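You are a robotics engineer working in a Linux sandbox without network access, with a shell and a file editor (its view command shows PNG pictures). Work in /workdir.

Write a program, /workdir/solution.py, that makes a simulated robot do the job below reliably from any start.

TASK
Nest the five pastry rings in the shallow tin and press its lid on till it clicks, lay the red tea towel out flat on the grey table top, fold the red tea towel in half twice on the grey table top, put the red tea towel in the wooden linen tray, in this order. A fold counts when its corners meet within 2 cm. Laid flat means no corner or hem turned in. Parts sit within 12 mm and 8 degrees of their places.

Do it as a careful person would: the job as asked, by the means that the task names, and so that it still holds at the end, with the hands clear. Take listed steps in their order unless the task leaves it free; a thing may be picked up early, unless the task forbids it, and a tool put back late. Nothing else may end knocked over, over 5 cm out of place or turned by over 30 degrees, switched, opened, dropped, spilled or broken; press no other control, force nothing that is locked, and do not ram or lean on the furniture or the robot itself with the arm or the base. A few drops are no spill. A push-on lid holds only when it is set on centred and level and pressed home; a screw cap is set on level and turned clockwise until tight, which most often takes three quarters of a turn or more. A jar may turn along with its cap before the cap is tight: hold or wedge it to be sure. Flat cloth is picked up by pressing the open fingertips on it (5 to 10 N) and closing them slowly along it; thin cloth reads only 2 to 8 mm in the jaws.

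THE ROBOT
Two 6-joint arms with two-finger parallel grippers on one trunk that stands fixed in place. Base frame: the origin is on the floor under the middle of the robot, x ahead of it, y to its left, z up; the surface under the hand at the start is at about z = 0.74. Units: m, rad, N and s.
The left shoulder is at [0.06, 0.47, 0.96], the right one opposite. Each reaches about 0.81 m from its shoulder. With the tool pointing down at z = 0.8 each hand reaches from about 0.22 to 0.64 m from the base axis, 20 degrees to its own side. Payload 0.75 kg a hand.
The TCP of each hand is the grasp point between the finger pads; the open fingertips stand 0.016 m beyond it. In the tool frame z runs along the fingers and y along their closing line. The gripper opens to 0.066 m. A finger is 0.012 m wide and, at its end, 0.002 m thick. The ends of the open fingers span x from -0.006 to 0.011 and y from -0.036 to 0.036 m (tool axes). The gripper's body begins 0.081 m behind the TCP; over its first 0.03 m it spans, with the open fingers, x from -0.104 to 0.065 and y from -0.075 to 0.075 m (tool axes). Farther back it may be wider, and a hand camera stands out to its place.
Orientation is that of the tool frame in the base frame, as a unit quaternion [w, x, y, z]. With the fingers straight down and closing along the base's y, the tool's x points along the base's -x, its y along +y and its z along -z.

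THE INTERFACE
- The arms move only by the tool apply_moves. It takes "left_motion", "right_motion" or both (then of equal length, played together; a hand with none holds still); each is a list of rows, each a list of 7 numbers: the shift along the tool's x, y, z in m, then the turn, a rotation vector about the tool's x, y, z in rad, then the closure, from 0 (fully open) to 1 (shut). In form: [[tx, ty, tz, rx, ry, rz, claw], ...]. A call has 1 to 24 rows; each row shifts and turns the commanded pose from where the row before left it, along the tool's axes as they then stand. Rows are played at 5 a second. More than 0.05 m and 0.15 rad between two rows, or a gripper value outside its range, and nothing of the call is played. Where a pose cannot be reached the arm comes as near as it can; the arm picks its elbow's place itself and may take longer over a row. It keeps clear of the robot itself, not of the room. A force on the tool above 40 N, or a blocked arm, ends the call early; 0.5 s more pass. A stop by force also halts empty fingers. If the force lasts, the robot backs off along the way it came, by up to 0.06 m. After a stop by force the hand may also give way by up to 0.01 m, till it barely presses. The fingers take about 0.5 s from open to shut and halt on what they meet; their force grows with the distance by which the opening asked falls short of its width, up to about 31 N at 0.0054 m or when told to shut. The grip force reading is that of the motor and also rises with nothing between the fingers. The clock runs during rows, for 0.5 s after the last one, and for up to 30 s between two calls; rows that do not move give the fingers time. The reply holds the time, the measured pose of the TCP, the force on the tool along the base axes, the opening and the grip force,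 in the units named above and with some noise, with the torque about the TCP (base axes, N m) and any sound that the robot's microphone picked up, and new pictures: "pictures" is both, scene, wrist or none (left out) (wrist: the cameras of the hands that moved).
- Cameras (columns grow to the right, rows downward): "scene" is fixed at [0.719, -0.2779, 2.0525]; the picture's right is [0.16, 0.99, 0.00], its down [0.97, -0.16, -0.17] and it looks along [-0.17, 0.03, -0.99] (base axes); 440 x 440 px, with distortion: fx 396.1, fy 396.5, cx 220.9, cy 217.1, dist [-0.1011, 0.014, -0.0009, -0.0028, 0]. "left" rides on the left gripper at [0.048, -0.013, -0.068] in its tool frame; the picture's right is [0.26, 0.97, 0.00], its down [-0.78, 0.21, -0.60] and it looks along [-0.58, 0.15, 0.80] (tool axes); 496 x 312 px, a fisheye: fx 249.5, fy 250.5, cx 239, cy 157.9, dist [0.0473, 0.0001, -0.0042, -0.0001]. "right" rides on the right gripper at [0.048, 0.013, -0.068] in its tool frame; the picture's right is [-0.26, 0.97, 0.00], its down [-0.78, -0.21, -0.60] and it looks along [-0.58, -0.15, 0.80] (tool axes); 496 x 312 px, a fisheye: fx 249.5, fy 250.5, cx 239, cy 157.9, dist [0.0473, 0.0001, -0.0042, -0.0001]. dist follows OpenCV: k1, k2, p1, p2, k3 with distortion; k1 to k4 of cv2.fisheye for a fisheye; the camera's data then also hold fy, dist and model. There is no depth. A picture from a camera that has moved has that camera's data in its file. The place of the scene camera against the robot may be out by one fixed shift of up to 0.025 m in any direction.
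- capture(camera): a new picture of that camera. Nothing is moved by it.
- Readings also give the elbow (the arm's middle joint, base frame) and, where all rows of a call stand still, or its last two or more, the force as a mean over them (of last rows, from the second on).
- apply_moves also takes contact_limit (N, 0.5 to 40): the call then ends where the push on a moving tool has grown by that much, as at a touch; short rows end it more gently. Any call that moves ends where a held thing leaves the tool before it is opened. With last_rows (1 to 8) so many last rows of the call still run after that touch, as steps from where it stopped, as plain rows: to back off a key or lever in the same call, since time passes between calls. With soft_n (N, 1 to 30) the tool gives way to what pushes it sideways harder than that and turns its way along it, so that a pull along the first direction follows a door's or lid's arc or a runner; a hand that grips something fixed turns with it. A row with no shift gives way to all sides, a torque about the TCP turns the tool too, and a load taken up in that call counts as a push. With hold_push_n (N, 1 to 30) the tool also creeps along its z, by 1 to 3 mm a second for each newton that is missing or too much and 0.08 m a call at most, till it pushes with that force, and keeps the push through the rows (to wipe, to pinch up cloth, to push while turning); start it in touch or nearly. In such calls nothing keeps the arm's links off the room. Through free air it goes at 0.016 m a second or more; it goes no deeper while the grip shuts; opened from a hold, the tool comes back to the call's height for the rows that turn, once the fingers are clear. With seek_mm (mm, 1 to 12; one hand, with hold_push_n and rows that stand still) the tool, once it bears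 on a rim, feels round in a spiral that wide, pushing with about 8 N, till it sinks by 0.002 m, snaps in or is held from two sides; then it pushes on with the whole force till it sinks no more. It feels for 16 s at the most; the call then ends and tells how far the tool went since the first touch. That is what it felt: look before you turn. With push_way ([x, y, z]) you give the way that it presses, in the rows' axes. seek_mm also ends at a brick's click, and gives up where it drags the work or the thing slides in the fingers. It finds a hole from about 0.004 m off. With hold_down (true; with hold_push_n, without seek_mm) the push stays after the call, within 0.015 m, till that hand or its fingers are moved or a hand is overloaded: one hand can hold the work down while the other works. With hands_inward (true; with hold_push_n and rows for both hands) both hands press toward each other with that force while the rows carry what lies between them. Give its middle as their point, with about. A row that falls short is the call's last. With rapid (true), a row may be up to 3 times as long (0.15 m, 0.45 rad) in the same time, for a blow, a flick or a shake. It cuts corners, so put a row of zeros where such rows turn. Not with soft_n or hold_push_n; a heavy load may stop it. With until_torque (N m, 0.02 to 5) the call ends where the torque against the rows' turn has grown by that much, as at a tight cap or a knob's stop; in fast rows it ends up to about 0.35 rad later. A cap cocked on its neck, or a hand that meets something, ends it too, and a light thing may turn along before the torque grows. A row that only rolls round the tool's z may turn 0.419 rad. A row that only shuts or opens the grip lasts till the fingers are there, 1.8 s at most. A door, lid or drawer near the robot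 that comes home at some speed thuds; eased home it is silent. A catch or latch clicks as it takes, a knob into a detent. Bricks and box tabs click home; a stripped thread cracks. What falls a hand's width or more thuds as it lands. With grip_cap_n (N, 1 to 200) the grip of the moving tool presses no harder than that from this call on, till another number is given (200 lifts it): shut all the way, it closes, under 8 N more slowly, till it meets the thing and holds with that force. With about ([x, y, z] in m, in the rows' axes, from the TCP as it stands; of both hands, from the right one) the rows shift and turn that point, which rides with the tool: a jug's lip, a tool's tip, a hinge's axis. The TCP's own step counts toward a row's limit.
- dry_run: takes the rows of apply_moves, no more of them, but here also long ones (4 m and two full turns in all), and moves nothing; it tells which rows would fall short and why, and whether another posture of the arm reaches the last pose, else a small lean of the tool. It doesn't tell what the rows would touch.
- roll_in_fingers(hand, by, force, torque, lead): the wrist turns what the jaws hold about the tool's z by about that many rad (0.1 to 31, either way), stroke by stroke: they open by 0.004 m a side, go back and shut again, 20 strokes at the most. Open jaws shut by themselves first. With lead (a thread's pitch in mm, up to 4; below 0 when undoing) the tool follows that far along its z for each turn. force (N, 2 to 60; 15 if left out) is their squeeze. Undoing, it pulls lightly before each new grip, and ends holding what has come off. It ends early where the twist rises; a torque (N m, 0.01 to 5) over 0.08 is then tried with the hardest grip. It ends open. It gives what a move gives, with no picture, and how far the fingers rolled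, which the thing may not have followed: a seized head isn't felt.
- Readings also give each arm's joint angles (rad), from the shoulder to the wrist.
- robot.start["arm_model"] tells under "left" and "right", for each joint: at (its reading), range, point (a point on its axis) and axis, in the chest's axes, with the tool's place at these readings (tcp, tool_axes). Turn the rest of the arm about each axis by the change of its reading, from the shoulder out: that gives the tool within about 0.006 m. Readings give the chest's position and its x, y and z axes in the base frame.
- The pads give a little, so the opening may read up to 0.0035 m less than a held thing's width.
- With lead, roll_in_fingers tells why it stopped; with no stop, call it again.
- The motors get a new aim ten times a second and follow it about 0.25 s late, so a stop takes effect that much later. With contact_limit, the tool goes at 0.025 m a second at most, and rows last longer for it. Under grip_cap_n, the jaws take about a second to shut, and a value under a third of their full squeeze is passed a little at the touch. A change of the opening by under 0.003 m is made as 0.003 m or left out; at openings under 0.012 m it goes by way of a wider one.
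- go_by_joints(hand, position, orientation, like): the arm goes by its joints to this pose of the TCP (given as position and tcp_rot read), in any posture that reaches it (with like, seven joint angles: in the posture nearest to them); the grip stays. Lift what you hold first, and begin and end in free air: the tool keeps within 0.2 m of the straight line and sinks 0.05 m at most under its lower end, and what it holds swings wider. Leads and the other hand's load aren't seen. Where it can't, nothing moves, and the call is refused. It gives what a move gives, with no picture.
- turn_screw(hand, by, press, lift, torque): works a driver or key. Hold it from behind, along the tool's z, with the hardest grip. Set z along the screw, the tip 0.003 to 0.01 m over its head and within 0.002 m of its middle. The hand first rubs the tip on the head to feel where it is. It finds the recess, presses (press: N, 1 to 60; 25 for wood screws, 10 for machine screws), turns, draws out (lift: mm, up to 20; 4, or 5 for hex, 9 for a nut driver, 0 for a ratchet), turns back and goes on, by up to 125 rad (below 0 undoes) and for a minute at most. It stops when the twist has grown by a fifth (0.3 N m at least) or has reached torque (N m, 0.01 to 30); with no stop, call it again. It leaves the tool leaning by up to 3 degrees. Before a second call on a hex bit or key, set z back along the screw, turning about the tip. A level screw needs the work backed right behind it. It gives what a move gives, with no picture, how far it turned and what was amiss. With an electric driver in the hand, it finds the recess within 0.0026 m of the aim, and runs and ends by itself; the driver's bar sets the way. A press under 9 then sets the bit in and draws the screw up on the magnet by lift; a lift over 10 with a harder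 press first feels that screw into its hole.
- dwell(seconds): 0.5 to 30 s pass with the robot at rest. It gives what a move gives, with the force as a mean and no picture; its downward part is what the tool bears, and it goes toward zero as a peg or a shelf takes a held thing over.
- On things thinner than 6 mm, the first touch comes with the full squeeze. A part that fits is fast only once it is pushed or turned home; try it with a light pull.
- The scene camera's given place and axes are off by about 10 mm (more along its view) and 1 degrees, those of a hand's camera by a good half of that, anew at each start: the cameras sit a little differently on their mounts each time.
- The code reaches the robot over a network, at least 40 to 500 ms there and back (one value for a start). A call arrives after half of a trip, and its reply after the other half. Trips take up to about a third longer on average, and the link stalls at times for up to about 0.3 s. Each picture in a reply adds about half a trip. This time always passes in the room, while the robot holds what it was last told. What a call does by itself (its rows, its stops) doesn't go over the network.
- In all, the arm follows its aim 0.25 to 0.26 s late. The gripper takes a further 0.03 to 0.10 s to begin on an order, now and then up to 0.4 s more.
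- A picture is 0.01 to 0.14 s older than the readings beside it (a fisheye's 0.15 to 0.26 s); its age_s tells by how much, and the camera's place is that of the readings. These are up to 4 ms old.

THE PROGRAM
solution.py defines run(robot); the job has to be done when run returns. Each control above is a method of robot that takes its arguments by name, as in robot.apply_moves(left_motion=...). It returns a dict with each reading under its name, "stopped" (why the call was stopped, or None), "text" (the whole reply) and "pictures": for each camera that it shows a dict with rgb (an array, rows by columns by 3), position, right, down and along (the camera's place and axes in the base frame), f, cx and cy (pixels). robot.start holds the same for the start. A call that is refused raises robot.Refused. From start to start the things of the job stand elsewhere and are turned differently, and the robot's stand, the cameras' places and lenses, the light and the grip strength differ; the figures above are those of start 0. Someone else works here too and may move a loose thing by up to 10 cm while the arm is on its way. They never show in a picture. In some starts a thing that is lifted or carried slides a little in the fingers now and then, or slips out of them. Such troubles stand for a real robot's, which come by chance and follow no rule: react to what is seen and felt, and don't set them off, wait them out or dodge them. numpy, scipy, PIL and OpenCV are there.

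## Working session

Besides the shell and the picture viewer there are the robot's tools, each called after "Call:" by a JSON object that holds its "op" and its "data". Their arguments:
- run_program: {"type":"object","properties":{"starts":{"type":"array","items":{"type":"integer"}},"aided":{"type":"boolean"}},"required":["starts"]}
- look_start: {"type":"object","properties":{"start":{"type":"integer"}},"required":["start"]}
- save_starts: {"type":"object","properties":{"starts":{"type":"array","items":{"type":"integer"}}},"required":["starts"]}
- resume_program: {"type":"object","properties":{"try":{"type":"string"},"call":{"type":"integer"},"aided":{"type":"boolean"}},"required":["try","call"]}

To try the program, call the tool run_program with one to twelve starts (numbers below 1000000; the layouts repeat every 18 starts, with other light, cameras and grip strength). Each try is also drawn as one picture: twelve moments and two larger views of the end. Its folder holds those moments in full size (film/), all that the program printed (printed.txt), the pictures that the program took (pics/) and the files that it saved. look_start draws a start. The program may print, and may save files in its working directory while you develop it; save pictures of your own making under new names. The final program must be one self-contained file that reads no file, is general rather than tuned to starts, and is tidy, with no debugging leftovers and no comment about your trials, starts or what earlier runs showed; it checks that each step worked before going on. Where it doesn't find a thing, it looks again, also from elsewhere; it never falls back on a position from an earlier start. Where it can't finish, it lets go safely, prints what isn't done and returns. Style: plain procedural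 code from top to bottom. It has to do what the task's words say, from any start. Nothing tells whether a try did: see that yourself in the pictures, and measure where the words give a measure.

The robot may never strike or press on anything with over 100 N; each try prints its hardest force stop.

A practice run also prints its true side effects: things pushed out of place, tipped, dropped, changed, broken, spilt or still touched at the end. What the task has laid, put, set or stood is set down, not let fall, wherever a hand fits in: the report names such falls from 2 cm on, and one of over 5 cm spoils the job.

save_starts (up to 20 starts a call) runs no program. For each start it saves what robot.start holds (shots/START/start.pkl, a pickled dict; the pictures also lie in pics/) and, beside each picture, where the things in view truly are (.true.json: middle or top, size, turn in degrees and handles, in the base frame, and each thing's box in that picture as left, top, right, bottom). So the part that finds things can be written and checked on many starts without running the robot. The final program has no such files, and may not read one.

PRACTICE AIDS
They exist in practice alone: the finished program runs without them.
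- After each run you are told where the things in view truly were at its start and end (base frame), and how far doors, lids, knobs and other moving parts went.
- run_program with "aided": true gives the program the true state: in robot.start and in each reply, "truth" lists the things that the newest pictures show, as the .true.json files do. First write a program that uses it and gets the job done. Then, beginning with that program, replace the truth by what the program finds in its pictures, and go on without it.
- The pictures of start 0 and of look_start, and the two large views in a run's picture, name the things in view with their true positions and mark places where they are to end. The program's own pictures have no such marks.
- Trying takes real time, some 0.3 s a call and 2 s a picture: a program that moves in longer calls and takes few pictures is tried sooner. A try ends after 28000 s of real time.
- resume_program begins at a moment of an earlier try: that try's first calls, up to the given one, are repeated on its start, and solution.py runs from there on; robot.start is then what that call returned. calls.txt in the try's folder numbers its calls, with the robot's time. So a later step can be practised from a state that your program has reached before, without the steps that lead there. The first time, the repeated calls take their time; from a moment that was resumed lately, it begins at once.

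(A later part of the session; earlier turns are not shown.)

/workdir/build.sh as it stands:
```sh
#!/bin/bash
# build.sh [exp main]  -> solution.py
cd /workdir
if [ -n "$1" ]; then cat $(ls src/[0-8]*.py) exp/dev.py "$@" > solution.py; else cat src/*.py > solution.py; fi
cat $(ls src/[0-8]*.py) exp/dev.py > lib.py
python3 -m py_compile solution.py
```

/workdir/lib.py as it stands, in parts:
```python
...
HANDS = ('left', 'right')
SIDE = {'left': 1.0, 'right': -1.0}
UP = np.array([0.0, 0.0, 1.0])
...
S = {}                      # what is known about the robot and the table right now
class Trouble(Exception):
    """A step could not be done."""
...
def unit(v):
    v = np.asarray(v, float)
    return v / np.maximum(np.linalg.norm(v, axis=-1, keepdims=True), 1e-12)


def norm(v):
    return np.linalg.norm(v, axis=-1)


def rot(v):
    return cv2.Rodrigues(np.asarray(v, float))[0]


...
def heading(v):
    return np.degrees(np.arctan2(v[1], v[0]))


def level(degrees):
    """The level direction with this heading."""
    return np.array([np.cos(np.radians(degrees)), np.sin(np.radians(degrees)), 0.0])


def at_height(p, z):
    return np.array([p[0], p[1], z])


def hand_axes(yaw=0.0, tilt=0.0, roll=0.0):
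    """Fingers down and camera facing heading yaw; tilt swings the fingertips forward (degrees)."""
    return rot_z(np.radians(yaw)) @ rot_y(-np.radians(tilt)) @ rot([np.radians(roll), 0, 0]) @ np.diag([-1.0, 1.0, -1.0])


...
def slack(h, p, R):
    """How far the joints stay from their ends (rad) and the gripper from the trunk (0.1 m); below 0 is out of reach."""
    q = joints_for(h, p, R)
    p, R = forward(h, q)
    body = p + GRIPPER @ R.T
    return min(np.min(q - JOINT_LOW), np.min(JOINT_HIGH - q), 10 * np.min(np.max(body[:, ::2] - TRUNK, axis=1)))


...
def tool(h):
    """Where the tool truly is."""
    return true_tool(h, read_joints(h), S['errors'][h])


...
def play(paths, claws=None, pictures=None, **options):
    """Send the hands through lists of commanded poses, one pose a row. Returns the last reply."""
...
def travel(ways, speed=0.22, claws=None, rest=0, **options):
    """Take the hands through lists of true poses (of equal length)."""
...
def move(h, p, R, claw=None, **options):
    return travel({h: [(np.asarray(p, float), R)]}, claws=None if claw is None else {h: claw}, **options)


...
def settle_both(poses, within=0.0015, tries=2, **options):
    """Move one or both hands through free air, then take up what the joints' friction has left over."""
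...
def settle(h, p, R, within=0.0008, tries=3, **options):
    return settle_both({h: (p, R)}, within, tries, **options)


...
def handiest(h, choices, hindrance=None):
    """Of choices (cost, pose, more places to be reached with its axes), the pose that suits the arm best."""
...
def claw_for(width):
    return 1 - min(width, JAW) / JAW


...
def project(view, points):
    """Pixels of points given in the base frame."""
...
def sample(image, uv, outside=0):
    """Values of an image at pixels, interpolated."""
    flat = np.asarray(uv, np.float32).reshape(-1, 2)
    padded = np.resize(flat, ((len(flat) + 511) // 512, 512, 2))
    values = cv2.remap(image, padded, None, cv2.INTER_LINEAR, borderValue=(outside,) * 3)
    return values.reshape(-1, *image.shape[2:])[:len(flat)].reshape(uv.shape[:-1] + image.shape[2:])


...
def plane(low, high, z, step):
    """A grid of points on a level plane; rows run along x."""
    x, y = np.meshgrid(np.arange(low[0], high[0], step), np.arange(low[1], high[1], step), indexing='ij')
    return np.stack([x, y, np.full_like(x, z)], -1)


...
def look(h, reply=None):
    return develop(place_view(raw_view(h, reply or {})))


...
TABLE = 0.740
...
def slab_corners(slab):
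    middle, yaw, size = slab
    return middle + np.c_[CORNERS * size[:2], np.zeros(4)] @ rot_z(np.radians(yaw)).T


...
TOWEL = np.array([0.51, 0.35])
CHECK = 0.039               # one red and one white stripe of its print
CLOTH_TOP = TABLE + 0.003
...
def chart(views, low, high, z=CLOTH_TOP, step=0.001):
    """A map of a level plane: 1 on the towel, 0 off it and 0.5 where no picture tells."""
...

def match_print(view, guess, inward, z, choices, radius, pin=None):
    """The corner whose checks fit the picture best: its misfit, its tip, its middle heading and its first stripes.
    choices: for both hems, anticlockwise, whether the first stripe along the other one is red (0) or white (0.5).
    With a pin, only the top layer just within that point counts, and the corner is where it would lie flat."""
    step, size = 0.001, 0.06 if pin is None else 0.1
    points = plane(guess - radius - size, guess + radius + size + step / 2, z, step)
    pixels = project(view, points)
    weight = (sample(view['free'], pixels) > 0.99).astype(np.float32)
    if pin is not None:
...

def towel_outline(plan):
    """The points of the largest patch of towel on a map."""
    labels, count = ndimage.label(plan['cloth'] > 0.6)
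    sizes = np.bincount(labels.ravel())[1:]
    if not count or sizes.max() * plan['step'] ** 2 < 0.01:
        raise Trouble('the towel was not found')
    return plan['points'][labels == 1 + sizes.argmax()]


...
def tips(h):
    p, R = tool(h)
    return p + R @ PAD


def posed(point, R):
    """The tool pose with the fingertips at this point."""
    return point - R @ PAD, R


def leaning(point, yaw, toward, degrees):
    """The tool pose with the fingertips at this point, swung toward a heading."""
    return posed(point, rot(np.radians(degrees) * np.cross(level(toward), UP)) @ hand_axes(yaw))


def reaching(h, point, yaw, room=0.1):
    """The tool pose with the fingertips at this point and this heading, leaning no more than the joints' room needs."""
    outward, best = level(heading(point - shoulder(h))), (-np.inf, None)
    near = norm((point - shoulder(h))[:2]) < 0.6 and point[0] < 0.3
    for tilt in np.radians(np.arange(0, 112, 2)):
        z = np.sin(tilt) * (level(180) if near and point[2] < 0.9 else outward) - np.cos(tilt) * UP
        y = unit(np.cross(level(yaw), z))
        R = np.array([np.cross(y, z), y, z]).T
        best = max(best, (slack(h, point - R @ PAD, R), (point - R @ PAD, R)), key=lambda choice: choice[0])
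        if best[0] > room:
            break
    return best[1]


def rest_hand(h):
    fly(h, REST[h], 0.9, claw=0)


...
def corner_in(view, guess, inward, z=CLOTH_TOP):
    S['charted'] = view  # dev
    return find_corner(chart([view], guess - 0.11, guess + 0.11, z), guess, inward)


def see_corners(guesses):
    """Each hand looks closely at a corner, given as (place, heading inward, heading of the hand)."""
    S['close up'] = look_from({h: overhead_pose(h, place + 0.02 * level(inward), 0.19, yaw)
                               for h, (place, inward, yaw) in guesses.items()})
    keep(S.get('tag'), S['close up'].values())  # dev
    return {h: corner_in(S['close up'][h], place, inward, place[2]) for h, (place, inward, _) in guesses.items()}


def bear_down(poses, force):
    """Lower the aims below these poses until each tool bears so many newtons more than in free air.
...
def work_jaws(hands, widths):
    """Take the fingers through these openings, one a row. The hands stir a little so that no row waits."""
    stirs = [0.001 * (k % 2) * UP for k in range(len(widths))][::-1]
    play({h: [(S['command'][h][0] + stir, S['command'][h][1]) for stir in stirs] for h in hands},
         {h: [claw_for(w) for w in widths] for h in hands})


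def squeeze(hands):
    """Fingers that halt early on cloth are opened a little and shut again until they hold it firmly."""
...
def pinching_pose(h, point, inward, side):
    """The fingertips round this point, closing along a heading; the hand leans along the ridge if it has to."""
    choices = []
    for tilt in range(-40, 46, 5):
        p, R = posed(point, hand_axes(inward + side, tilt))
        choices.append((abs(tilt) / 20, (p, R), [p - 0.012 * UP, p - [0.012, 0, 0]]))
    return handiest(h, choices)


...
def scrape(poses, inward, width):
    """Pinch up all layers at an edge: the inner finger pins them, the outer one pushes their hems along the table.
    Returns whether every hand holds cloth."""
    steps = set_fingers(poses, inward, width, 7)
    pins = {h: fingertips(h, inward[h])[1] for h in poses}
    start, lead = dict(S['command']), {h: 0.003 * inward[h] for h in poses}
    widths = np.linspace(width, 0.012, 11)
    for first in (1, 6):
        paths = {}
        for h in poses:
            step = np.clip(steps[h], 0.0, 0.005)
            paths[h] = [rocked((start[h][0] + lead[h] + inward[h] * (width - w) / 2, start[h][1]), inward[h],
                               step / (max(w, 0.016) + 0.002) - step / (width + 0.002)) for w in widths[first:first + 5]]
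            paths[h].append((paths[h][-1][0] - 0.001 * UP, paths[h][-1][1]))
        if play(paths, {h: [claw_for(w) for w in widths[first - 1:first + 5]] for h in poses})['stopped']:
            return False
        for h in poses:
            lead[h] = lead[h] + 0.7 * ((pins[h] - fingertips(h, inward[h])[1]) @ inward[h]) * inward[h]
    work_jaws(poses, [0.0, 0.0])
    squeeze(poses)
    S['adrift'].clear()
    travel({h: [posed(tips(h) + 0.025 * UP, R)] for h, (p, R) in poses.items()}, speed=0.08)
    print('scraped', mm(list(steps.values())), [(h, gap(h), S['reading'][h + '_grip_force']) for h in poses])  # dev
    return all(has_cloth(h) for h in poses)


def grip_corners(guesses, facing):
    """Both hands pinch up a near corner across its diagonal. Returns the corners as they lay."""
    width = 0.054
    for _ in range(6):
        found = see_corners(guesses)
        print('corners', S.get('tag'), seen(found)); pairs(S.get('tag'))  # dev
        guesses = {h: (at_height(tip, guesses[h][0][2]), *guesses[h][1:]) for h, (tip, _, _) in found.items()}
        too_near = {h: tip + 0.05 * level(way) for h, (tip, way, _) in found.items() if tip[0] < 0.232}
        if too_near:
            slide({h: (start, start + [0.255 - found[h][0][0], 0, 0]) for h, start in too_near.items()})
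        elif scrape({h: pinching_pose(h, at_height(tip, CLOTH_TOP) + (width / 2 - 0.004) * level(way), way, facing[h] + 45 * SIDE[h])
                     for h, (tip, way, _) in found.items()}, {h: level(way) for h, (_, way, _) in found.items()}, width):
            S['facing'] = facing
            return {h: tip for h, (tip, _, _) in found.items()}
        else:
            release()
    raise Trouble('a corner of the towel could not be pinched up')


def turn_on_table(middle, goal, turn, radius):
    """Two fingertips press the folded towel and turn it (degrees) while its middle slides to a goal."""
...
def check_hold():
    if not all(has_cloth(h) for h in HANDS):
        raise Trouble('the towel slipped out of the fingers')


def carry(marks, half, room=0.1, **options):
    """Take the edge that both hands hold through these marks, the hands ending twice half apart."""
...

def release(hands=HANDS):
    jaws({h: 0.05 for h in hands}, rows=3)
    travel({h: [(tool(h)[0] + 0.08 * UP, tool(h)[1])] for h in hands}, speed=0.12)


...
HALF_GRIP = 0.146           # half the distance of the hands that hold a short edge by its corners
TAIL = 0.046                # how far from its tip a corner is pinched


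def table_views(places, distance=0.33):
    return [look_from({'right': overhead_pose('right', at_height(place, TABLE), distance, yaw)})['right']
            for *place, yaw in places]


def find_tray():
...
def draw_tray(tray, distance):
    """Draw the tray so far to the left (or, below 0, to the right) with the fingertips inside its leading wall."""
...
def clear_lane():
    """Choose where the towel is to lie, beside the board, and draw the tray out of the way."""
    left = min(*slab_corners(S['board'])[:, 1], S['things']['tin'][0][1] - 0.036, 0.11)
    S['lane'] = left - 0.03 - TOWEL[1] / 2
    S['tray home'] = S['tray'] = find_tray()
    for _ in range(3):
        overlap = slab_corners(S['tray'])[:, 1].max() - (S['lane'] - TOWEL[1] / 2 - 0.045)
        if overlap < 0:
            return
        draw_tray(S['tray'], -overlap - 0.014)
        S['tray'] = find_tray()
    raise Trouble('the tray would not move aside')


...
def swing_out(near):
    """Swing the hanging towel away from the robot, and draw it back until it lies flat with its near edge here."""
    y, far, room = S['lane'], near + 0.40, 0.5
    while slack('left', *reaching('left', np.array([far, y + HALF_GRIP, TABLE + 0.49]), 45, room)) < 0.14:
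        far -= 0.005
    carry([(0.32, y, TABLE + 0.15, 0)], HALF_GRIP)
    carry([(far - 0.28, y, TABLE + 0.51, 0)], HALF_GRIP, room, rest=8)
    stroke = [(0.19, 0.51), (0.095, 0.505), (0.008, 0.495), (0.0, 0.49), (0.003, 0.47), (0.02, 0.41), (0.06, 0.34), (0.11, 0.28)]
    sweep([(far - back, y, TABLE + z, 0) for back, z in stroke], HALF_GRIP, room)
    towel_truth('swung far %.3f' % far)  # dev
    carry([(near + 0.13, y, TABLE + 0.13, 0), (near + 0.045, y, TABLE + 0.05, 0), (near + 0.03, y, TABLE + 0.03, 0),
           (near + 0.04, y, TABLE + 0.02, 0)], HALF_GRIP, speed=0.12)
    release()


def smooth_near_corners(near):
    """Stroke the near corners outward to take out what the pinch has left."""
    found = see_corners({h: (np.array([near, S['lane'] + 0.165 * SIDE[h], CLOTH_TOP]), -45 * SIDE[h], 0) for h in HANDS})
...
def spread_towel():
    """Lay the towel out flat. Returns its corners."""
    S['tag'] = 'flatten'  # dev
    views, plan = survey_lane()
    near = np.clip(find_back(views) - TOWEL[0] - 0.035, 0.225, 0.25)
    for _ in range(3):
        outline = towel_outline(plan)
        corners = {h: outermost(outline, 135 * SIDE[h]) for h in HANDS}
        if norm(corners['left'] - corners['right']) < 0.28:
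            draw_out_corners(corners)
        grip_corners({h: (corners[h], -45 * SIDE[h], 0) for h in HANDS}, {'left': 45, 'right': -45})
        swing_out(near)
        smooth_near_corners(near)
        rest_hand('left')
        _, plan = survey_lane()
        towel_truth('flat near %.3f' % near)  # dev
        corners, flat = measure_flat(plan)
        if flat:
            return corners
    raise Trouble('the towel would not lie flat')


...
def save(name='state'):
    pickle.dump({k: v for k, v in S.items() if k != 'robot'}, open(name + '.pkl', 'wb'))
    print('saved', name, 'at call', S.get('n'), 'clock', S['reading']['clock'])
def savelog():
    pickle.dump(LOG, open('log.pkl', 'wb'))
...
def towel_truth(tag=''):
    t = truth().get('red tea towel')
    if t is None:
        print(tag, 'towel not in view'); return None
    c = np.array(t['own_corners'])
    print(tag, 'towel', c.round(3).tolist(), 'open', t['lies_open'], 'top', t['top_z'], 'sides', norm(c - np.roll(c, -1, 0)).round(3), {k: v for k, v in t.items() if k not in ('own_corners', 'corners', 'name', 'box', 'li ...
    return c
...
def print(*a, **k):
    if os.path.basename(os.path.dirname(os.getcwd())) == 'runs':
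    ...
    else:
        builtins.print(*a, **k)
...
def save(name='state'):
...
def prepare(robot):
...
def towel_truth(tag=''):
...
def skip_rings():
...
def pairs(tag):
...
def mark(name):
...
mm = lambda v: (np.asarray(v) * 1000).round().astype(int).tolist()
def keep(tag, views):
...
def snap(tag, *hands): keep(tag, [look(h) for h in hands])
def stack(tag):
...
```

View /workdir/v/a.png

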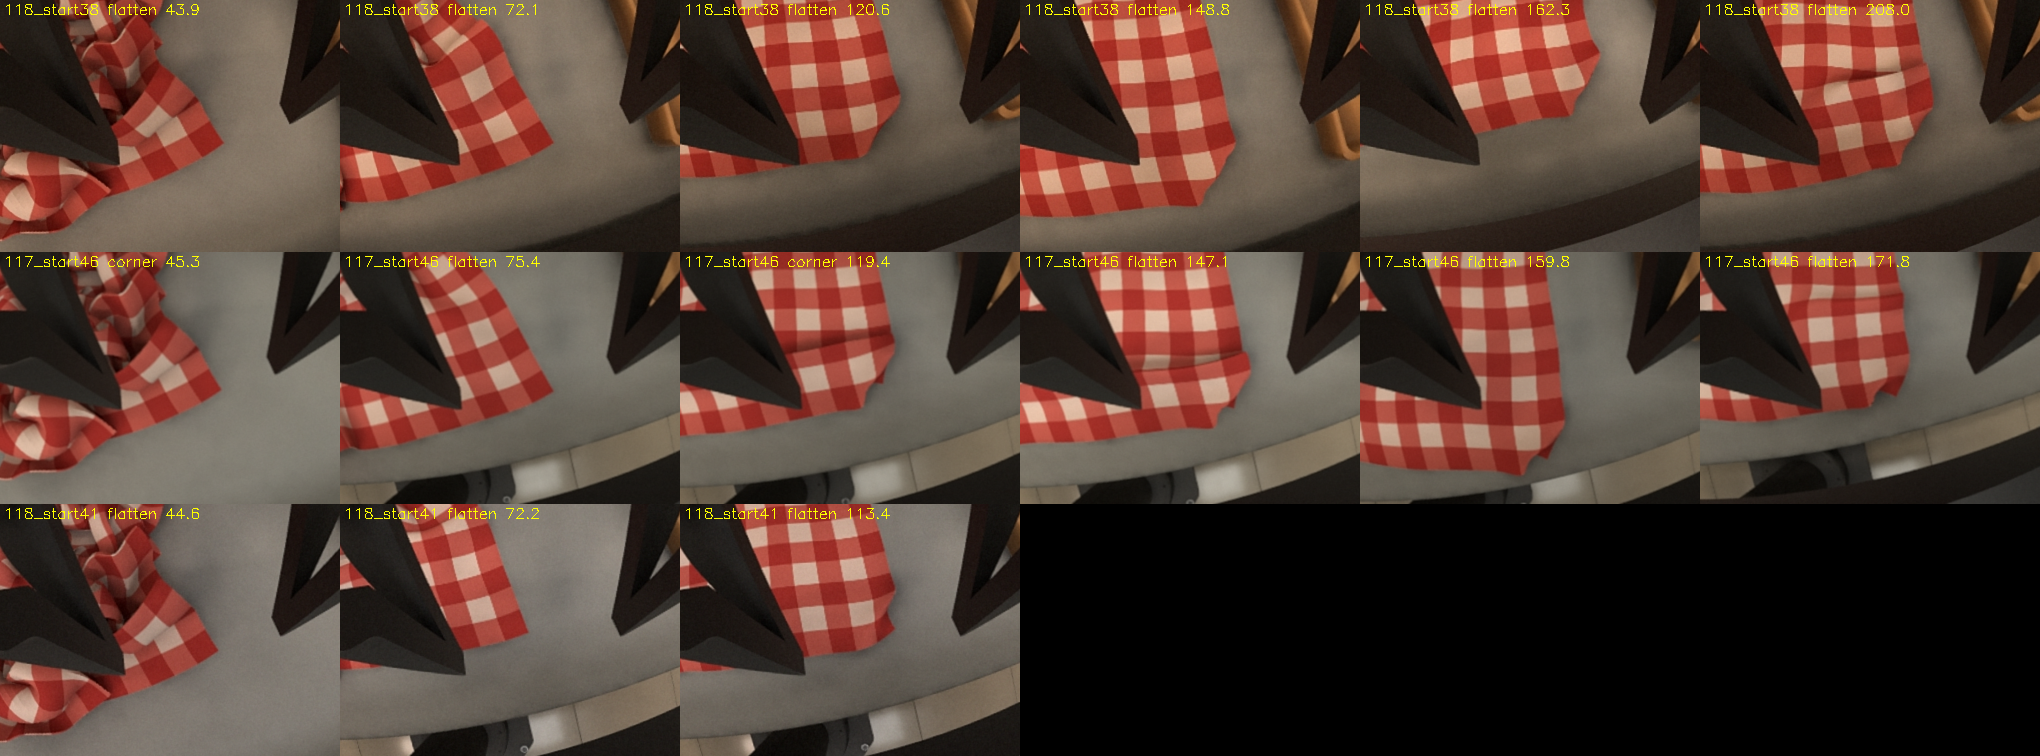

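```bash
cd /workdir && cp -r src src_ctx17
python3 - <<'E'
import re
p='src/70_cloth.py'; s=open(p).read()
a=s.index('def match_print'); b=s.index('def towel_outline')
s=s[:a]+'''def match_print(view, guess, inward, choices, radius):
    """The corner whose checks fit the picture best: its misfit, its tip and its first stripes.
    choices: for both hems, anticlockwise, whether the first stripe along the other one is red (0) or white (0.5)."""
    step, size = 0.001, 0.06
    points = plane(guess - radius - size, guess + radius + size + step / 2, guess[2], step)
    pixels = project(view, points)
    seen = (sample(view['free'], pixels) > 0.99).astype(np.float32)
    red = np.clip(sample(view['tint'][..., 0] + 0.6 * view['tint'][..., 1], pixels) / 0.5, 0, 1.4)
    patch = plane((-size, -size), (size + step / 2,) * 2, 0, step)
    best = (np.inf,)
    for way in inward + np.arange(-12, 13, 3):
        u, v = (patch @ level(way + side) for side in (-45, 45))
        window = ((np.minimum(u, v) > -0.015) & (np.maximum(u, 0) + np.maximum(v, 0) < size) & (norm(patch) < size))
        for stripes in choices:
            a, b = ((w / CHECK + first) % 1 < 0.5 for w, first in zip((u, v), stripes))
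            model = (0.2 + 0.8 * (a | b) + 0.4 * (a & b)) * (np.minimum(u, v) > 0)
            model = cv2.GaussianBlur(model.astype(np.float32), (0, 0), 1)
            misfit = sum(cv2.matchTemplate(seen * image, window.astype(np.float32) * kernel, cv2.TM_CCORR)
                         for image, kernel in ((red ** 2 - 0.15, 1), (red, -2 * model), (1, model ** 2)))
            misfit = 0.15 + misfit / window.sum()
            i, j = np.unravel_index(misfit.argmin(), misfit.shape)
            if misfit[i, j] < best[0]:
                best = (misfit[i, j], points[i + len(patch) // 2, j + len(patch) // 2], stripes)
    return best


'''+s[b:]
a=s.index('def leaning('); b=s.index('def reaching(')
s=s[:a]+'''def leaning(h, point, yaws, toward, lean):
    """The tool pose with the fingertips at this point and swung toward a heading, in the first of the yaws that suits."""
    R = rot(np.radians(lean) * np.cross(level(toward), UP))
    return handiest(h, [(abs(tilt) / 20 + abs(yaw - yaws[0]) / 8, posed(point, R @ hand_axes(yaw, tilt)), [])
                        for tilt in range(-20, 50, 5) for yaw in yaws])


'''+s[b:]
s=s.replace("[p - 0.012 * UP, p - [0.012, 0, 0]]","[p - 0.012 * UP, p - [0.02, 0, 0]]")
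s=s.replace('''        if play(paths, {h: [claw_for(w) for w in widths[first - 1:first + 5]] for h in poses})['stopped']:
            return False
''','''        if 'force' in str(play(paths, {h: [claw_for(w) for w in widths[first - 1:first + 5]] for h in poses})['stopped']):
            return False
''')
s=s.replace('''    work_jaws(poses, [0.0, 0.0])
    squeeze(poses)
''','''    play({h: [path[-2], path[-1]] for h, path in paths.items()}, {h: [1, 1] for h in poses})
    squeeze(poses)
''')
s=s.replace('''    for _ in range(6):
        found = see_corners(guesses)
''','''    for nearest in (0.232, 0.222, 0.215, 0.215, 0.215, 0.215):
        found = see_corners(guesses)
''').replace("if tip[0] < 0.232}","if tip[0] < nearest}")
s=s.replace('''def release(hands=HANDS):''','''def open_outward(outward, width):
    """Open the jaws by the outer fingers alone while the inner ones stay. Returns the poses that this leads to."""
    across = {h: tool(h)[1][:, 1] * np.sign(tool(h)[1][:, 1] @ way) for h, way in outward.items()}
    ends = {h: (tool(h)[0] + width / 2 * across[h], tool(h)[1]) for h in outward}
    widths = np.linspace(0, width, 6)[1:]
    play({h: [(S['command'][h][0] + w / 2 * across[h], S['command'][h][1]) for w in widths] for h in outward},
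         {h: [claw_for(w) for w in (*widths[1:], width)] for h in outward})
    return ends


def release(hands=HANDS):''')
open(p,'w').write(s)

p='src/80_towel.py'; s=open(p).read()
s=s.replace("TAIL = 0.046                # how far from its tip a corner is pinched\n","")
s=s.replace("HALF_GRIP, room, rest=8)","HALF_GRIP, room, rest=20)")
s=s.replace('''           (near + 0.04, y, TABLE + 0.02, 0)], HALF_GRIP, speed=0.12)
    release()
''','''           (near + 0.04, y, TABLE + 0.02, 0)], HALF_GRIP, speed=0.12)
    move('right', *leaning('right', np.array([near + 0.035, y - HALF_GRIP, TABLE + 0.004]), [-45], -135, 25), speed=0.08)
    open_outward({h: level(135 * SIDE[h]) for h in HANDS}, 0.046)
    towel_truth('opened')  # dev
    travel({h: [(tool(h)[0] - 0.07 * tool(h)[1][:, 2], tool(h)[1])] for h in HANDS}, speed=0.1)
''')
s=s.replace("- 0.035, 0.225, 0.25)","- 0.035, 0.215, 0.25)")
s=s.replace('''    S['tray home'] = S['tray'] = find_tray()
    for _ in range(3):
        overlap = slab_corners(S['tray'])[:, 1].max() - (S['lane'] - TOWEL[1] / 2 - 0.045)
        if overlap < 0:
            return
        draw_tray(S['tray'], -overlap - 0.014)
        S['tray'] = find_tray()
''','''    home = tray = find_tray()
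    for _ in range(3):
        overlap = slab_corners(tray)[:, 1].max() - (S['lane'] - TOWEL[1] / 2 - 0.045)
        if overlap < 0:
            return home[0][1] - tray[0][1]
        draw_tray(tray, -overlap - 0.014)
        tray = find_tray()
''').replace('''"""Choose where the towel is to lie, beside the board, and draw the tray out of the way."""''','''"""Choose where the towel is to lie, beside the board, and draw the tray out of the way. Returns by how much."""''')
open(p,'w').write(s)
E
cat > src/85_fold.py <<'E'


# ---------------------------------------------------------------- folding the towel and putting it away

LEAN = {'left': -25, 'right': 10}       # how far the fingertips swing outward as they lay a corner down


def take_over(starts, ends, ahead, marks, **options):
    """Take the held corners through marks (share of the way, height) from their starts toward their ends.
    The hands turn as the corners do."""
    reply = travel({h: [laying_pose(h, at_height(starts[h] + share * (ends[h] - starts[h]), TABLE + z), ahead, share)
                        for share, z in marks] for h in HANDS}, speed=0.12, **options)
    check_hold()
    return reply


def laying_pose(h, point, ahead, share=1.0):
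    yaws = [ahead + S['facing'][h] + twist * SIDE[h] * share for twist in (90, 80, 70)]
    return leaning(h, point, yaws, ahead + 45 * SIDE[h], LEAN[h] * share)


def within(h, corner, ahead, back, inward):
    """The point so far back from a far corner, and so far toward the other one."""
    return corner - back * level(ahead) - inward * level(ahead + 90 * SIDE[h])


def draw_in(length):
    """Lift the held edge toward the robot until nearly half of the towel hangs.
    Returns the heading of the fold, where the hands are, where the far corners should be and the marks of the way there."""
    across = at_height(tips('left') - tips('right'), 0)
    ahead, middle, rise = heading(across) - 90, (tips('left') + tips('right')) / 2, 0.625 * length - 0.054
    back = middle - (min(tips(h)[0] for h in HANDS) - 0.215) * level(ahead)
    carry([(*((middle + back) / 2)[:2], TABLE + rise / 2, ahead), (*back[:2], TABLE + rise, ahead),
           (*back[:2], TABLE + 0.77 * rise, ahead)], norm(across) / 2 + 0.002, speed=0.15)
    pairs('drawn in'); mark('drawn in')  # dev
    starts = {h: tips(h) for h in HANDS}
    corners = {h: at_height(within(h, starts[h], ahead, -0.64 * length, -0.032), CLOTH_TOP) for h in HANDS}
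    return ahead, starts, corners, [(0.25, 0.72 * rise), (0.5, 0.59 * rise), (0.78, 0.09), (0.94, 0.048)]


def set_down(ends, ahead, height):
    """The left hand lets its corner drop. The right one pins its corner, opens, combs it out and pats it flat."""
    out = {h: level(ahead + 45 * SIDE[h]) for h in HANDS}
    settle_both({h: laying_pose(h, at_height(ends[h], TABLE + z), ahead) for h, z in zip(HANDS, (0.027, height + 0.009))},
                within=0.002, speed=0.06)
    pairs('over'); mark('over'); snap('over ' + S['tag'], *HANDS)  # dev
    work_jaws(['left'], [0.03] * 4)
    p, R = tool('left')
    travel({'left': [(p + 0.025 * out['left'] + 0.014 * UP, R), (p + 0.03 * out['left'] + 0.07 * UP, R)]}, speed=0.08)
    pairs('left off')  # dev
    bear_down({'right': laying_pose('right', at_height(ends['right'], TABLE + height), ahead)}, 3)
    pairs('down'); mark('down'); snap('down ' + S['tag'], 'right'); print('pin off', mm(tips('right') - at_height(ends['right'], TABLE)))  # dev
    p, R = open_outward({'right': out['right']}, 0.036)['right']
    pairs('opened')  # dev
    settle('right', p + 0.007 * UP, R, within=0.002, tries=2, speed=0.06)
    move('right', p + 0.007 * UP + 0.033 * out['right'], R, speed=0.05)
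    pairs('combed')  # dev
    bear_down({'right': (p + 0.033 * out['right'], R)}, 4)
    move('right', tool('right')[0] + 0.06 * UP, R)


def first_fold(corners):
    """Take the near edge of the flat towel over to the far one."""
    S['tag'] = 'fold 1'  # dev
    near = grip_corners({h: (corners[k], -45 * SIDE[h], 0) for k, h in enumerate(HANDS)}, {'left': -135, 'right': 135})
    end, side = match_print(S['close up']['right'], near['right'], 45, [(0, 0), (0, 0.5), (0.5, 0), (0.5, 0.5)], 0.01)[2]
    S['stripes'] = 0.5 - side, end
    print('stripes', end, side); pairs('scraped 1'); mark('scraped 1')  # dev
    ahead, starts, far, marks = draw_in(TOWEL[0])
    tails = {'left': (0.041, 0.028), 'right': (0.032, 0.035)}
    reply = take_over(starts, {h: within(h, far[h], ahead, *tails[h]) for h in HANDS}, ahead, marks[:3], rest=2, pictures='wrist')
    keep('half over fold 1', [look(h, reply) for h in HANDS]); pairs('half over')  # dev
    for h, stripes in zip(HANDS, ((0.5 - end, 0.5 - side), (side, 0.5 - end))):
        misfit, tip, _ = match_print(look(h, reply), far[h], ahead - 135 * SIDE[h], [stripes], 0.04)
        print('far corner', h, '%.3f' % misfit, mm(tip), mm(tip - far[h]))  # dev
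        far[h] = tip
    ends = {h: within(h, far[h], ahead, *tails[h]) for h in HANDS}
    across = ends['left'] - ends['right']
    excess = max(0, norm(across) - norm(starts['left'] - starts['right']) - 0.002)
    ends = {h: ends[h] - SIDE[h] * excess / 2 * unit(across) for h in HANDS}
    print('excess', mm(excess), 'span', mm(norm(across)))  # dev
    take_over(starts, ends, ahead, marks[3:])
    set_down(ends, ahead, 0.005)
    pairs('FOLD1'); mark('fold 1'); S['tag'] = 'after 1'  # dev
    see_corners({h: (far[h], ahead - 135 * SIDE[h], 0) for h in HANDS})  # dev
    return (far['left'] + far['right']) / 2 - TOWEL[0] / 4 * level(ahead), ahead


def find_folded(guess, ahead):
    """The middle of the folded towel, the heading of its edges that lies nearest to ahead, and its size."""
    rest_hand('left')
    views = table_views([(guess[0] + 0.05, guess[1] + 0.03, 20), (guess[0] - 0.05, guess[1] - 0.03, 0)], 0.33)
    keep('folded', views)  # dev
    outline = towel_outline(chart(views, guess - 0.26, guess + 0.26, TABLE + 0.008, 0.002))
    (x, y), size, angle = cv2.minAreaRect((1000 * outline[:, :2]).astype(np.float32))
    quarter = round((ahead - angle) / 90)
    size = np.array(size)[::-1 if quarter % 2 else 1] / 1000
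    print('folded', round(x), round(y), size, angle + 90 * quarter)  # dev
    return np.array([x / 1000, y / 1000, CLOTH_TOP]), angle + 90 * quarter, size


def turn_folded(middle, ahead, goal, way, radius):
    """Turn the folded towel on the table until it has its middle at the goal and its heading ahead has become way."""
    for _ in range(3):
        turn_on_table(middle, goal, 1.08 * (way - ahead), radius)
        middle, found, size = find_folded(goal, way)
        ahead = found if size[0] < size[1] else found + 90 * np.sign(ahead - way)
        pairs('turned')  # dev
        if abs(ahead - way) < 12 and norm(middle - goal) < 0.035:
            return middle, ahead, size
    raise Trouble('the folded towel could not be turned')


def second_fold(middle, ahead):
    """Turn the doubled towel so that its right edge is near, and take that over to the far one."""
    S['tag'] = 'fold 2'  # dev
    middle, across, size = turn_folded(middle, ahead, np.array([0.45, S['lane'] + 0.045, CLOTH_TOP]), -82, 0.105)
    mark('turned')  # dev
    ahead = across + 90
    grip_corners({h: (middle - size[1] / 2 * level(ahead) - SIDE[h] * size[0] / 2 * level(across) + 0.005 * UP * (h == 'left'),
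                      ahead - 45 * SIDE[h], -30) for h in HANDS}, {'left': -135, 'right': -45})
    pairs('scraped 2'); mark('scraped 2')  # dev
    ahead, starts, far, marks = draw_in(TOWEL[1])
    reply = take_over(starts, {h: within(h, far[h], ahead, 0.033, 0.032) for h in HANDS}, ahead, marks[:2], rest=2, pictures='wrist')
    view, guess = look('right', reply), far['right'] + 0.003 * UP
    keep('half over fold 2', [look(h, reply) for h in HANDS]); pairs('half over')  # dev
    outer = corner_in(view, guess, ahead + 135, guess[2])[0]
    upper = match_print(view, outer, ahead + 135, [S['stripes']], 0.015)[1]
    print('far corner 2', mm(outer), 'from guess', mm(outer - guess), 'upper', mm(upper - outer))  # dev
    corner = (outer + upper) / 2
    shift = within('right', corner, ahead, 0.035, 0.031) - starts['right']
    ends = {h: starts[h] + shift for h in HANDS}
    take_over(starts, ends, ahead, marks[2:])
    set_down(ends, ahead, 0.008)
    stack('FOLD2'); mark('fold 2'); S['tag'] = 'after 2'  # dev
    see_corners({'right': (corner, ahead + 135, 0)})  # dev
    return at_height(within('right', corner, ahead, TOWEL[1] / 4, TOWEL[0] / 4), CLOTH_TOP), ahead


def restore_tray(drawn):
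    """Draw the tray back by as much as it was drawn aside. Returns it."""
    tray = find_tray()
    home = tray[0][1] + drawn
    for _ in range(3):
        if abs(home - tray[0][1]) < 0.015:
            break
        draw_tray(tray, home - tray[0][1])
        tray = find_tray()
    return tray


def put_away(middle, ahead, drawn):
    """Turn the towel's spine to the tray, draw the tray back, and lift the towel into it by the spine."""
    h, width, lift = 'right', 0.058, 0.1
    rest_hand('left')
    yaw = (find_tray()[1] + 90) % 180 - 90
    middle, inward, size = turn_folded(middle, ahead, np.array([0.41, S['lane'] + 0.05, CLOTH_TOP]), yaw + 90, 0.095)
    stack('spun'); mark('spun')  # dev
    tray = restore_tray(drawn)
    for _ in range(3):
        middle, inward, size = find_folded(middle, inward)
        if scrape({h: pinching_pose(h, middle - (size[0] / 2 + 0.004 - width / 2) * level(inward), inward, -90)},
                  {h: level(inward)}, width):
            break
        release([h])
    else:
        raise Trouble('the folded towel could not be pinched up')
    stack('gripped'); mark('gripped')  # dev
    yaw = (tray[1] + 90) % 180 - 90
    start, end = tips(h), tray[0] - 0.052 * level(yaw + 90)
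    travel({h: [reaching(h, at_height(start + t * (end - start), TABLE + z), yaw)
                for t, z in ((0.06, lift), (0.45, lift), (0.82, 0.9 * lift), (0.95, 0.045), (1.0, 0.022))]}, speed=0.1)
    stack('laid')  # dev
    work_jaws([h], [0.05] * 4)
    travel({h: [(tool(h)[0] + 0.08 * UP, tool(h)[1])]}, speed=0.1)
    stack('TRAY'); mark('in tray')  # dev
    keep('tray', table_views([(*tray[0][:2], 0)], 0.3))  # dev
E
cat > exp/e76.py <<'E'
def run(robot):
    prepare(robot); S['limit'] = 470; S['pics'] = []
    try:
        skip_rings(); rest_hand('left'); drawn = clear_lane()
        corners = spread_towel(); mark('flat')
        put_away(*second_fold(*first_fold(corners)), drawn)
        print('DONE')
    except Exception:
        print('Error', traceback.format_exc()[-500:])
    save(); savelog()
E
./build.sh exp/e76.py && grep -n "leaning(\|TAIL\b\|tray home\|S\['tray'\]" src/*.py; cat > t124.py <<'E'
from lib import *
S['errors']={h:np.zeros(24) for h in HANDS}
for lane in (-0.09,-0.14,-0.21):
  for near in (0.215,0.25):
    p,R=leaning('right', np.array([near + 0.035, lane - HALF_GRIP, TABLE + 0.004]), [-45], -135, 25)
    print(lane,near,'release slack %.2f'%slack('right',p,R),R[:,2].round(2), end=' | ')
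  S['facing']={'left':-135,'right':135}
  for h in HANDS:
    print(h,[round(float(slack(h,*laying_pose(h,np.array([0.215+s*0.295,lane+SIDE[h]*0.145,TABLE+z]),0,s))),2) for s,z in ((.25,.19),(.5,.155),(.78,.09),(.94,.048),(1,.02))],end=' ')
  print()
  S['facing']={'left':-135,'right':-45}
  for ahead in (0,8,18):
   for h in HANDS:
    st=np.array([0.215,lane+0.045+0.06,0])+(h=='right')*0.19*level(ahead-90)
    print('   fold2',ahead,h,[round(float(slack(h,*laying_pose(h,at_height(st+s*0.19*level(ahead),TABLE+z),ahead,s))),2) for s,z in ((.25,.12),(.5,.097),(.78,.09),(.94,.048),(1,.02))],end=' ')
   print()
  for x in (0.215,0.222,0.232):
    for h,side in (('left',-90),('right',90),('right',-90),('left',90)):
        try:
            p,R=pinching_pose(h,np.array([x,lane+SIDE[h]*0.175,CLOTH_TOP])+0.023*level(-45*SIDE[h]),-45*SIDE[h],side); print(x,h,side,'%.2f'%slack(h,p,R),R[:,2].round(2),end='; ')
        except Trouble: print(x,h,side,'NO',end='; ')
    print()
E
python3 t124.py
```

```text
src/70_cloth.py:130:def leaning(h, point, yaws, toward, lean):
src/80_towel.py:78:    move('right', *leaning('right', np.array([near + 0.035, y - HALF_GRIP, TABLE + 0.004]), [-45], -135, 25), speed=0.08)
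src/85_fold.py:19:    return leaning(h, point, yaws, ahead + 45 * SIDE[h], LEAN[h] * share)
-0.09 0.215 release slack 0.43 [-0.3  -0.3  -0.91] | -0.09 0.25 release slack 0.57 [-0.3  -0.3  -0.91] | left [0.77, 0.59, 0.26, 0.18, 0.14] right [0.93, 0.85, 0.72, 0.53, 0.43] 
   fold2 0 left [0.48, 0.53, 0.4, 0.25, 0.16]    fold2 0 right [0.43, 0.36, 0.12, 0.18, 0.09] 
   fold2 8 left [0.48, 0.59, 0.5, 0.37, 0.29]    fold2 8 right [0.48, 0.53, 0.15, 0.15, 0.15] 
   fold2 18 left [0.48, 0.66, 0.61, 0.49, 0.42]    fold2 18 right [0.78, 0.73, 0.3, 0.16, 0.15] 
0.215 left -90 0.39 [-0.35 -0.35 -0.87]; 0.215 right 90 0.34 [-0.35  0.35 -0.87]; 0.215 right -90 0.33 [-0.35  0.35 -0.87]; 0.215 left 90 0.33 [-0.35 -0.35 -0.87]; 
0.222 left -90 0.39 [-0.3  -0.3  -0.91]; 0.222 right 90 0.39 [-0.3   0.3  -0.91]; 0.222 right -90 0.33 [-0.3   0.3  -0.91]; 0.222 left 90 0.33 [-0.3  -0.3  -0.91]; 
0.232 left -90 0.36 [-0.18 -0.18 -0.97]; 0.232 right 90 0.29 [-0.18  0.18 -0.97]; 0.232 right -90 0.35 [-0.24  0.24 -0.94]; 0.232 left 90 0.36 [-0.24 -0.24 -0.94]; 
-0.14 0.215 release slack 0.43 [-0.3  -0.3  -0.91] | -0.14 0.25 release slack 0.64 [-0.3  -0.3  -0.91] | left [0.61, 0.43, 0.16, 0.19, 0.15] right [0.89, 0.81, 0.69, 0.6, 0.5] 
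   fold2 0 left [0.46, 0.36, 0.21, 0.16, 0.16]    fold2 0 right [0.43, 0.44, 0.19, 0.15, 0.15] 
   fold2 8 left [0.48, 0.44, 0.35, 0.22, 0.15]    fold2 8 right [0.48, 0.6, 0.19, 0.13, 0.12] 
   fold2 18 left [0.48, 0.52, 0.49, 0.39, 0.32]    fold2 18 right [0.72, 0.7, 0.37, 0.14, 0.17] 
0.215 left -90 0.39 [-0.35 -0.35 -0.87]; 0.215 right 90 0.23 [-0.35  0.35 -0.87]; 0.215 right -90 0.33 [-0.35  0.35 -0.87]; 0.215 left 90 0.33 [-0.35 -0.35 -0.87]; 
0.222 left -90 0.39 [-0.3  -0.3  -0.91]; 0.222 right 90 0.33 [-0.3   0.3  -0.91]; 0.222 right -90 0.33 [-0.3   0.3  -0.91]; 0.222 left 90 0.33 [-0.3  -0.3  -0.91]; 
0.232 left -90 0.36 [-0.18 -0.18 -0.97]; 0.232 right 90 0.27 [-0.18  0.18 -0.97]; 0.232 right -90 0.34 [-0.24  0.24 -0.94]; 0.232 left 90 0.36 [-0.24 -0.24 -0.94]; 
-0.21 0.215 release slack 0.43 [-0.3  -0.3  -0.91] | -0.21 0.25 release slack 0.70 [-0.3  -0.3  -0.91] | left [0.34, 0.27, 0.16, 0.17, 0.11] right [0.75, 0.77, 0.62, 0.58, 0.54] 
   fold2 0 left [0.15, 0.2, 0.19, 0.14, 0.13]    fold2 0 right [0.43, 0.57, 0.17, 0.18, 0.18] 
   fold2 8 left [0.25, 0.23, 0.14, 0.13, 0.14]    fold2 8 right [0.48, 0.59, 0.31, 0.13, 0.14] 
   fold2 18 left [0.22, 0.26, 0.25, 0.17, 0.19]    fold2 18 right [0.66, 0.62, 0.48, 0.2, 0.13] 
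0.215 left -90 0.33 [-0.35 -0.35 -0.87]; 0.215 right 90 0.16 [-0.3   0.3  -0.91]; 0.215 right -90 0.33 [-0.35  0.35 -0.87]; 0.215 left 90 0.32 [-0.35 -0.35 -0.87]; 
0.222 left -90 0.32 [-0.3  -0.3  -0.91]; 0.222 right 90 0.26 [-0.24  0.24 -0.94]; 0.222 right -90 0.33 [-0.3   0.3  -0.91]; 0.222 left 90 0.32 [-0.3  -0.3  -0.91]; 
0.232 left -90 0.29 [-0.18 -0.18 -0.97]; 0.232 right 90 0.27 [-0.18  0.18 -0.97]; 0.232 right -90 0.35 [-0.24  0.24 -0.94]; 0.232 left 90 0.30 [-0.24 -0.24 -0.94]; 
```

```bash
cd /workdir && sed -i "s/S\['stripes'\] = 0.5 - side, end/S['stripes'] = end, 0.5 - side/" src/85_fold.py && ./build.sh exp/e76.py && python3 -m pyflakes solution.py 2>/dev/null | head
```

```text
(no output)
```

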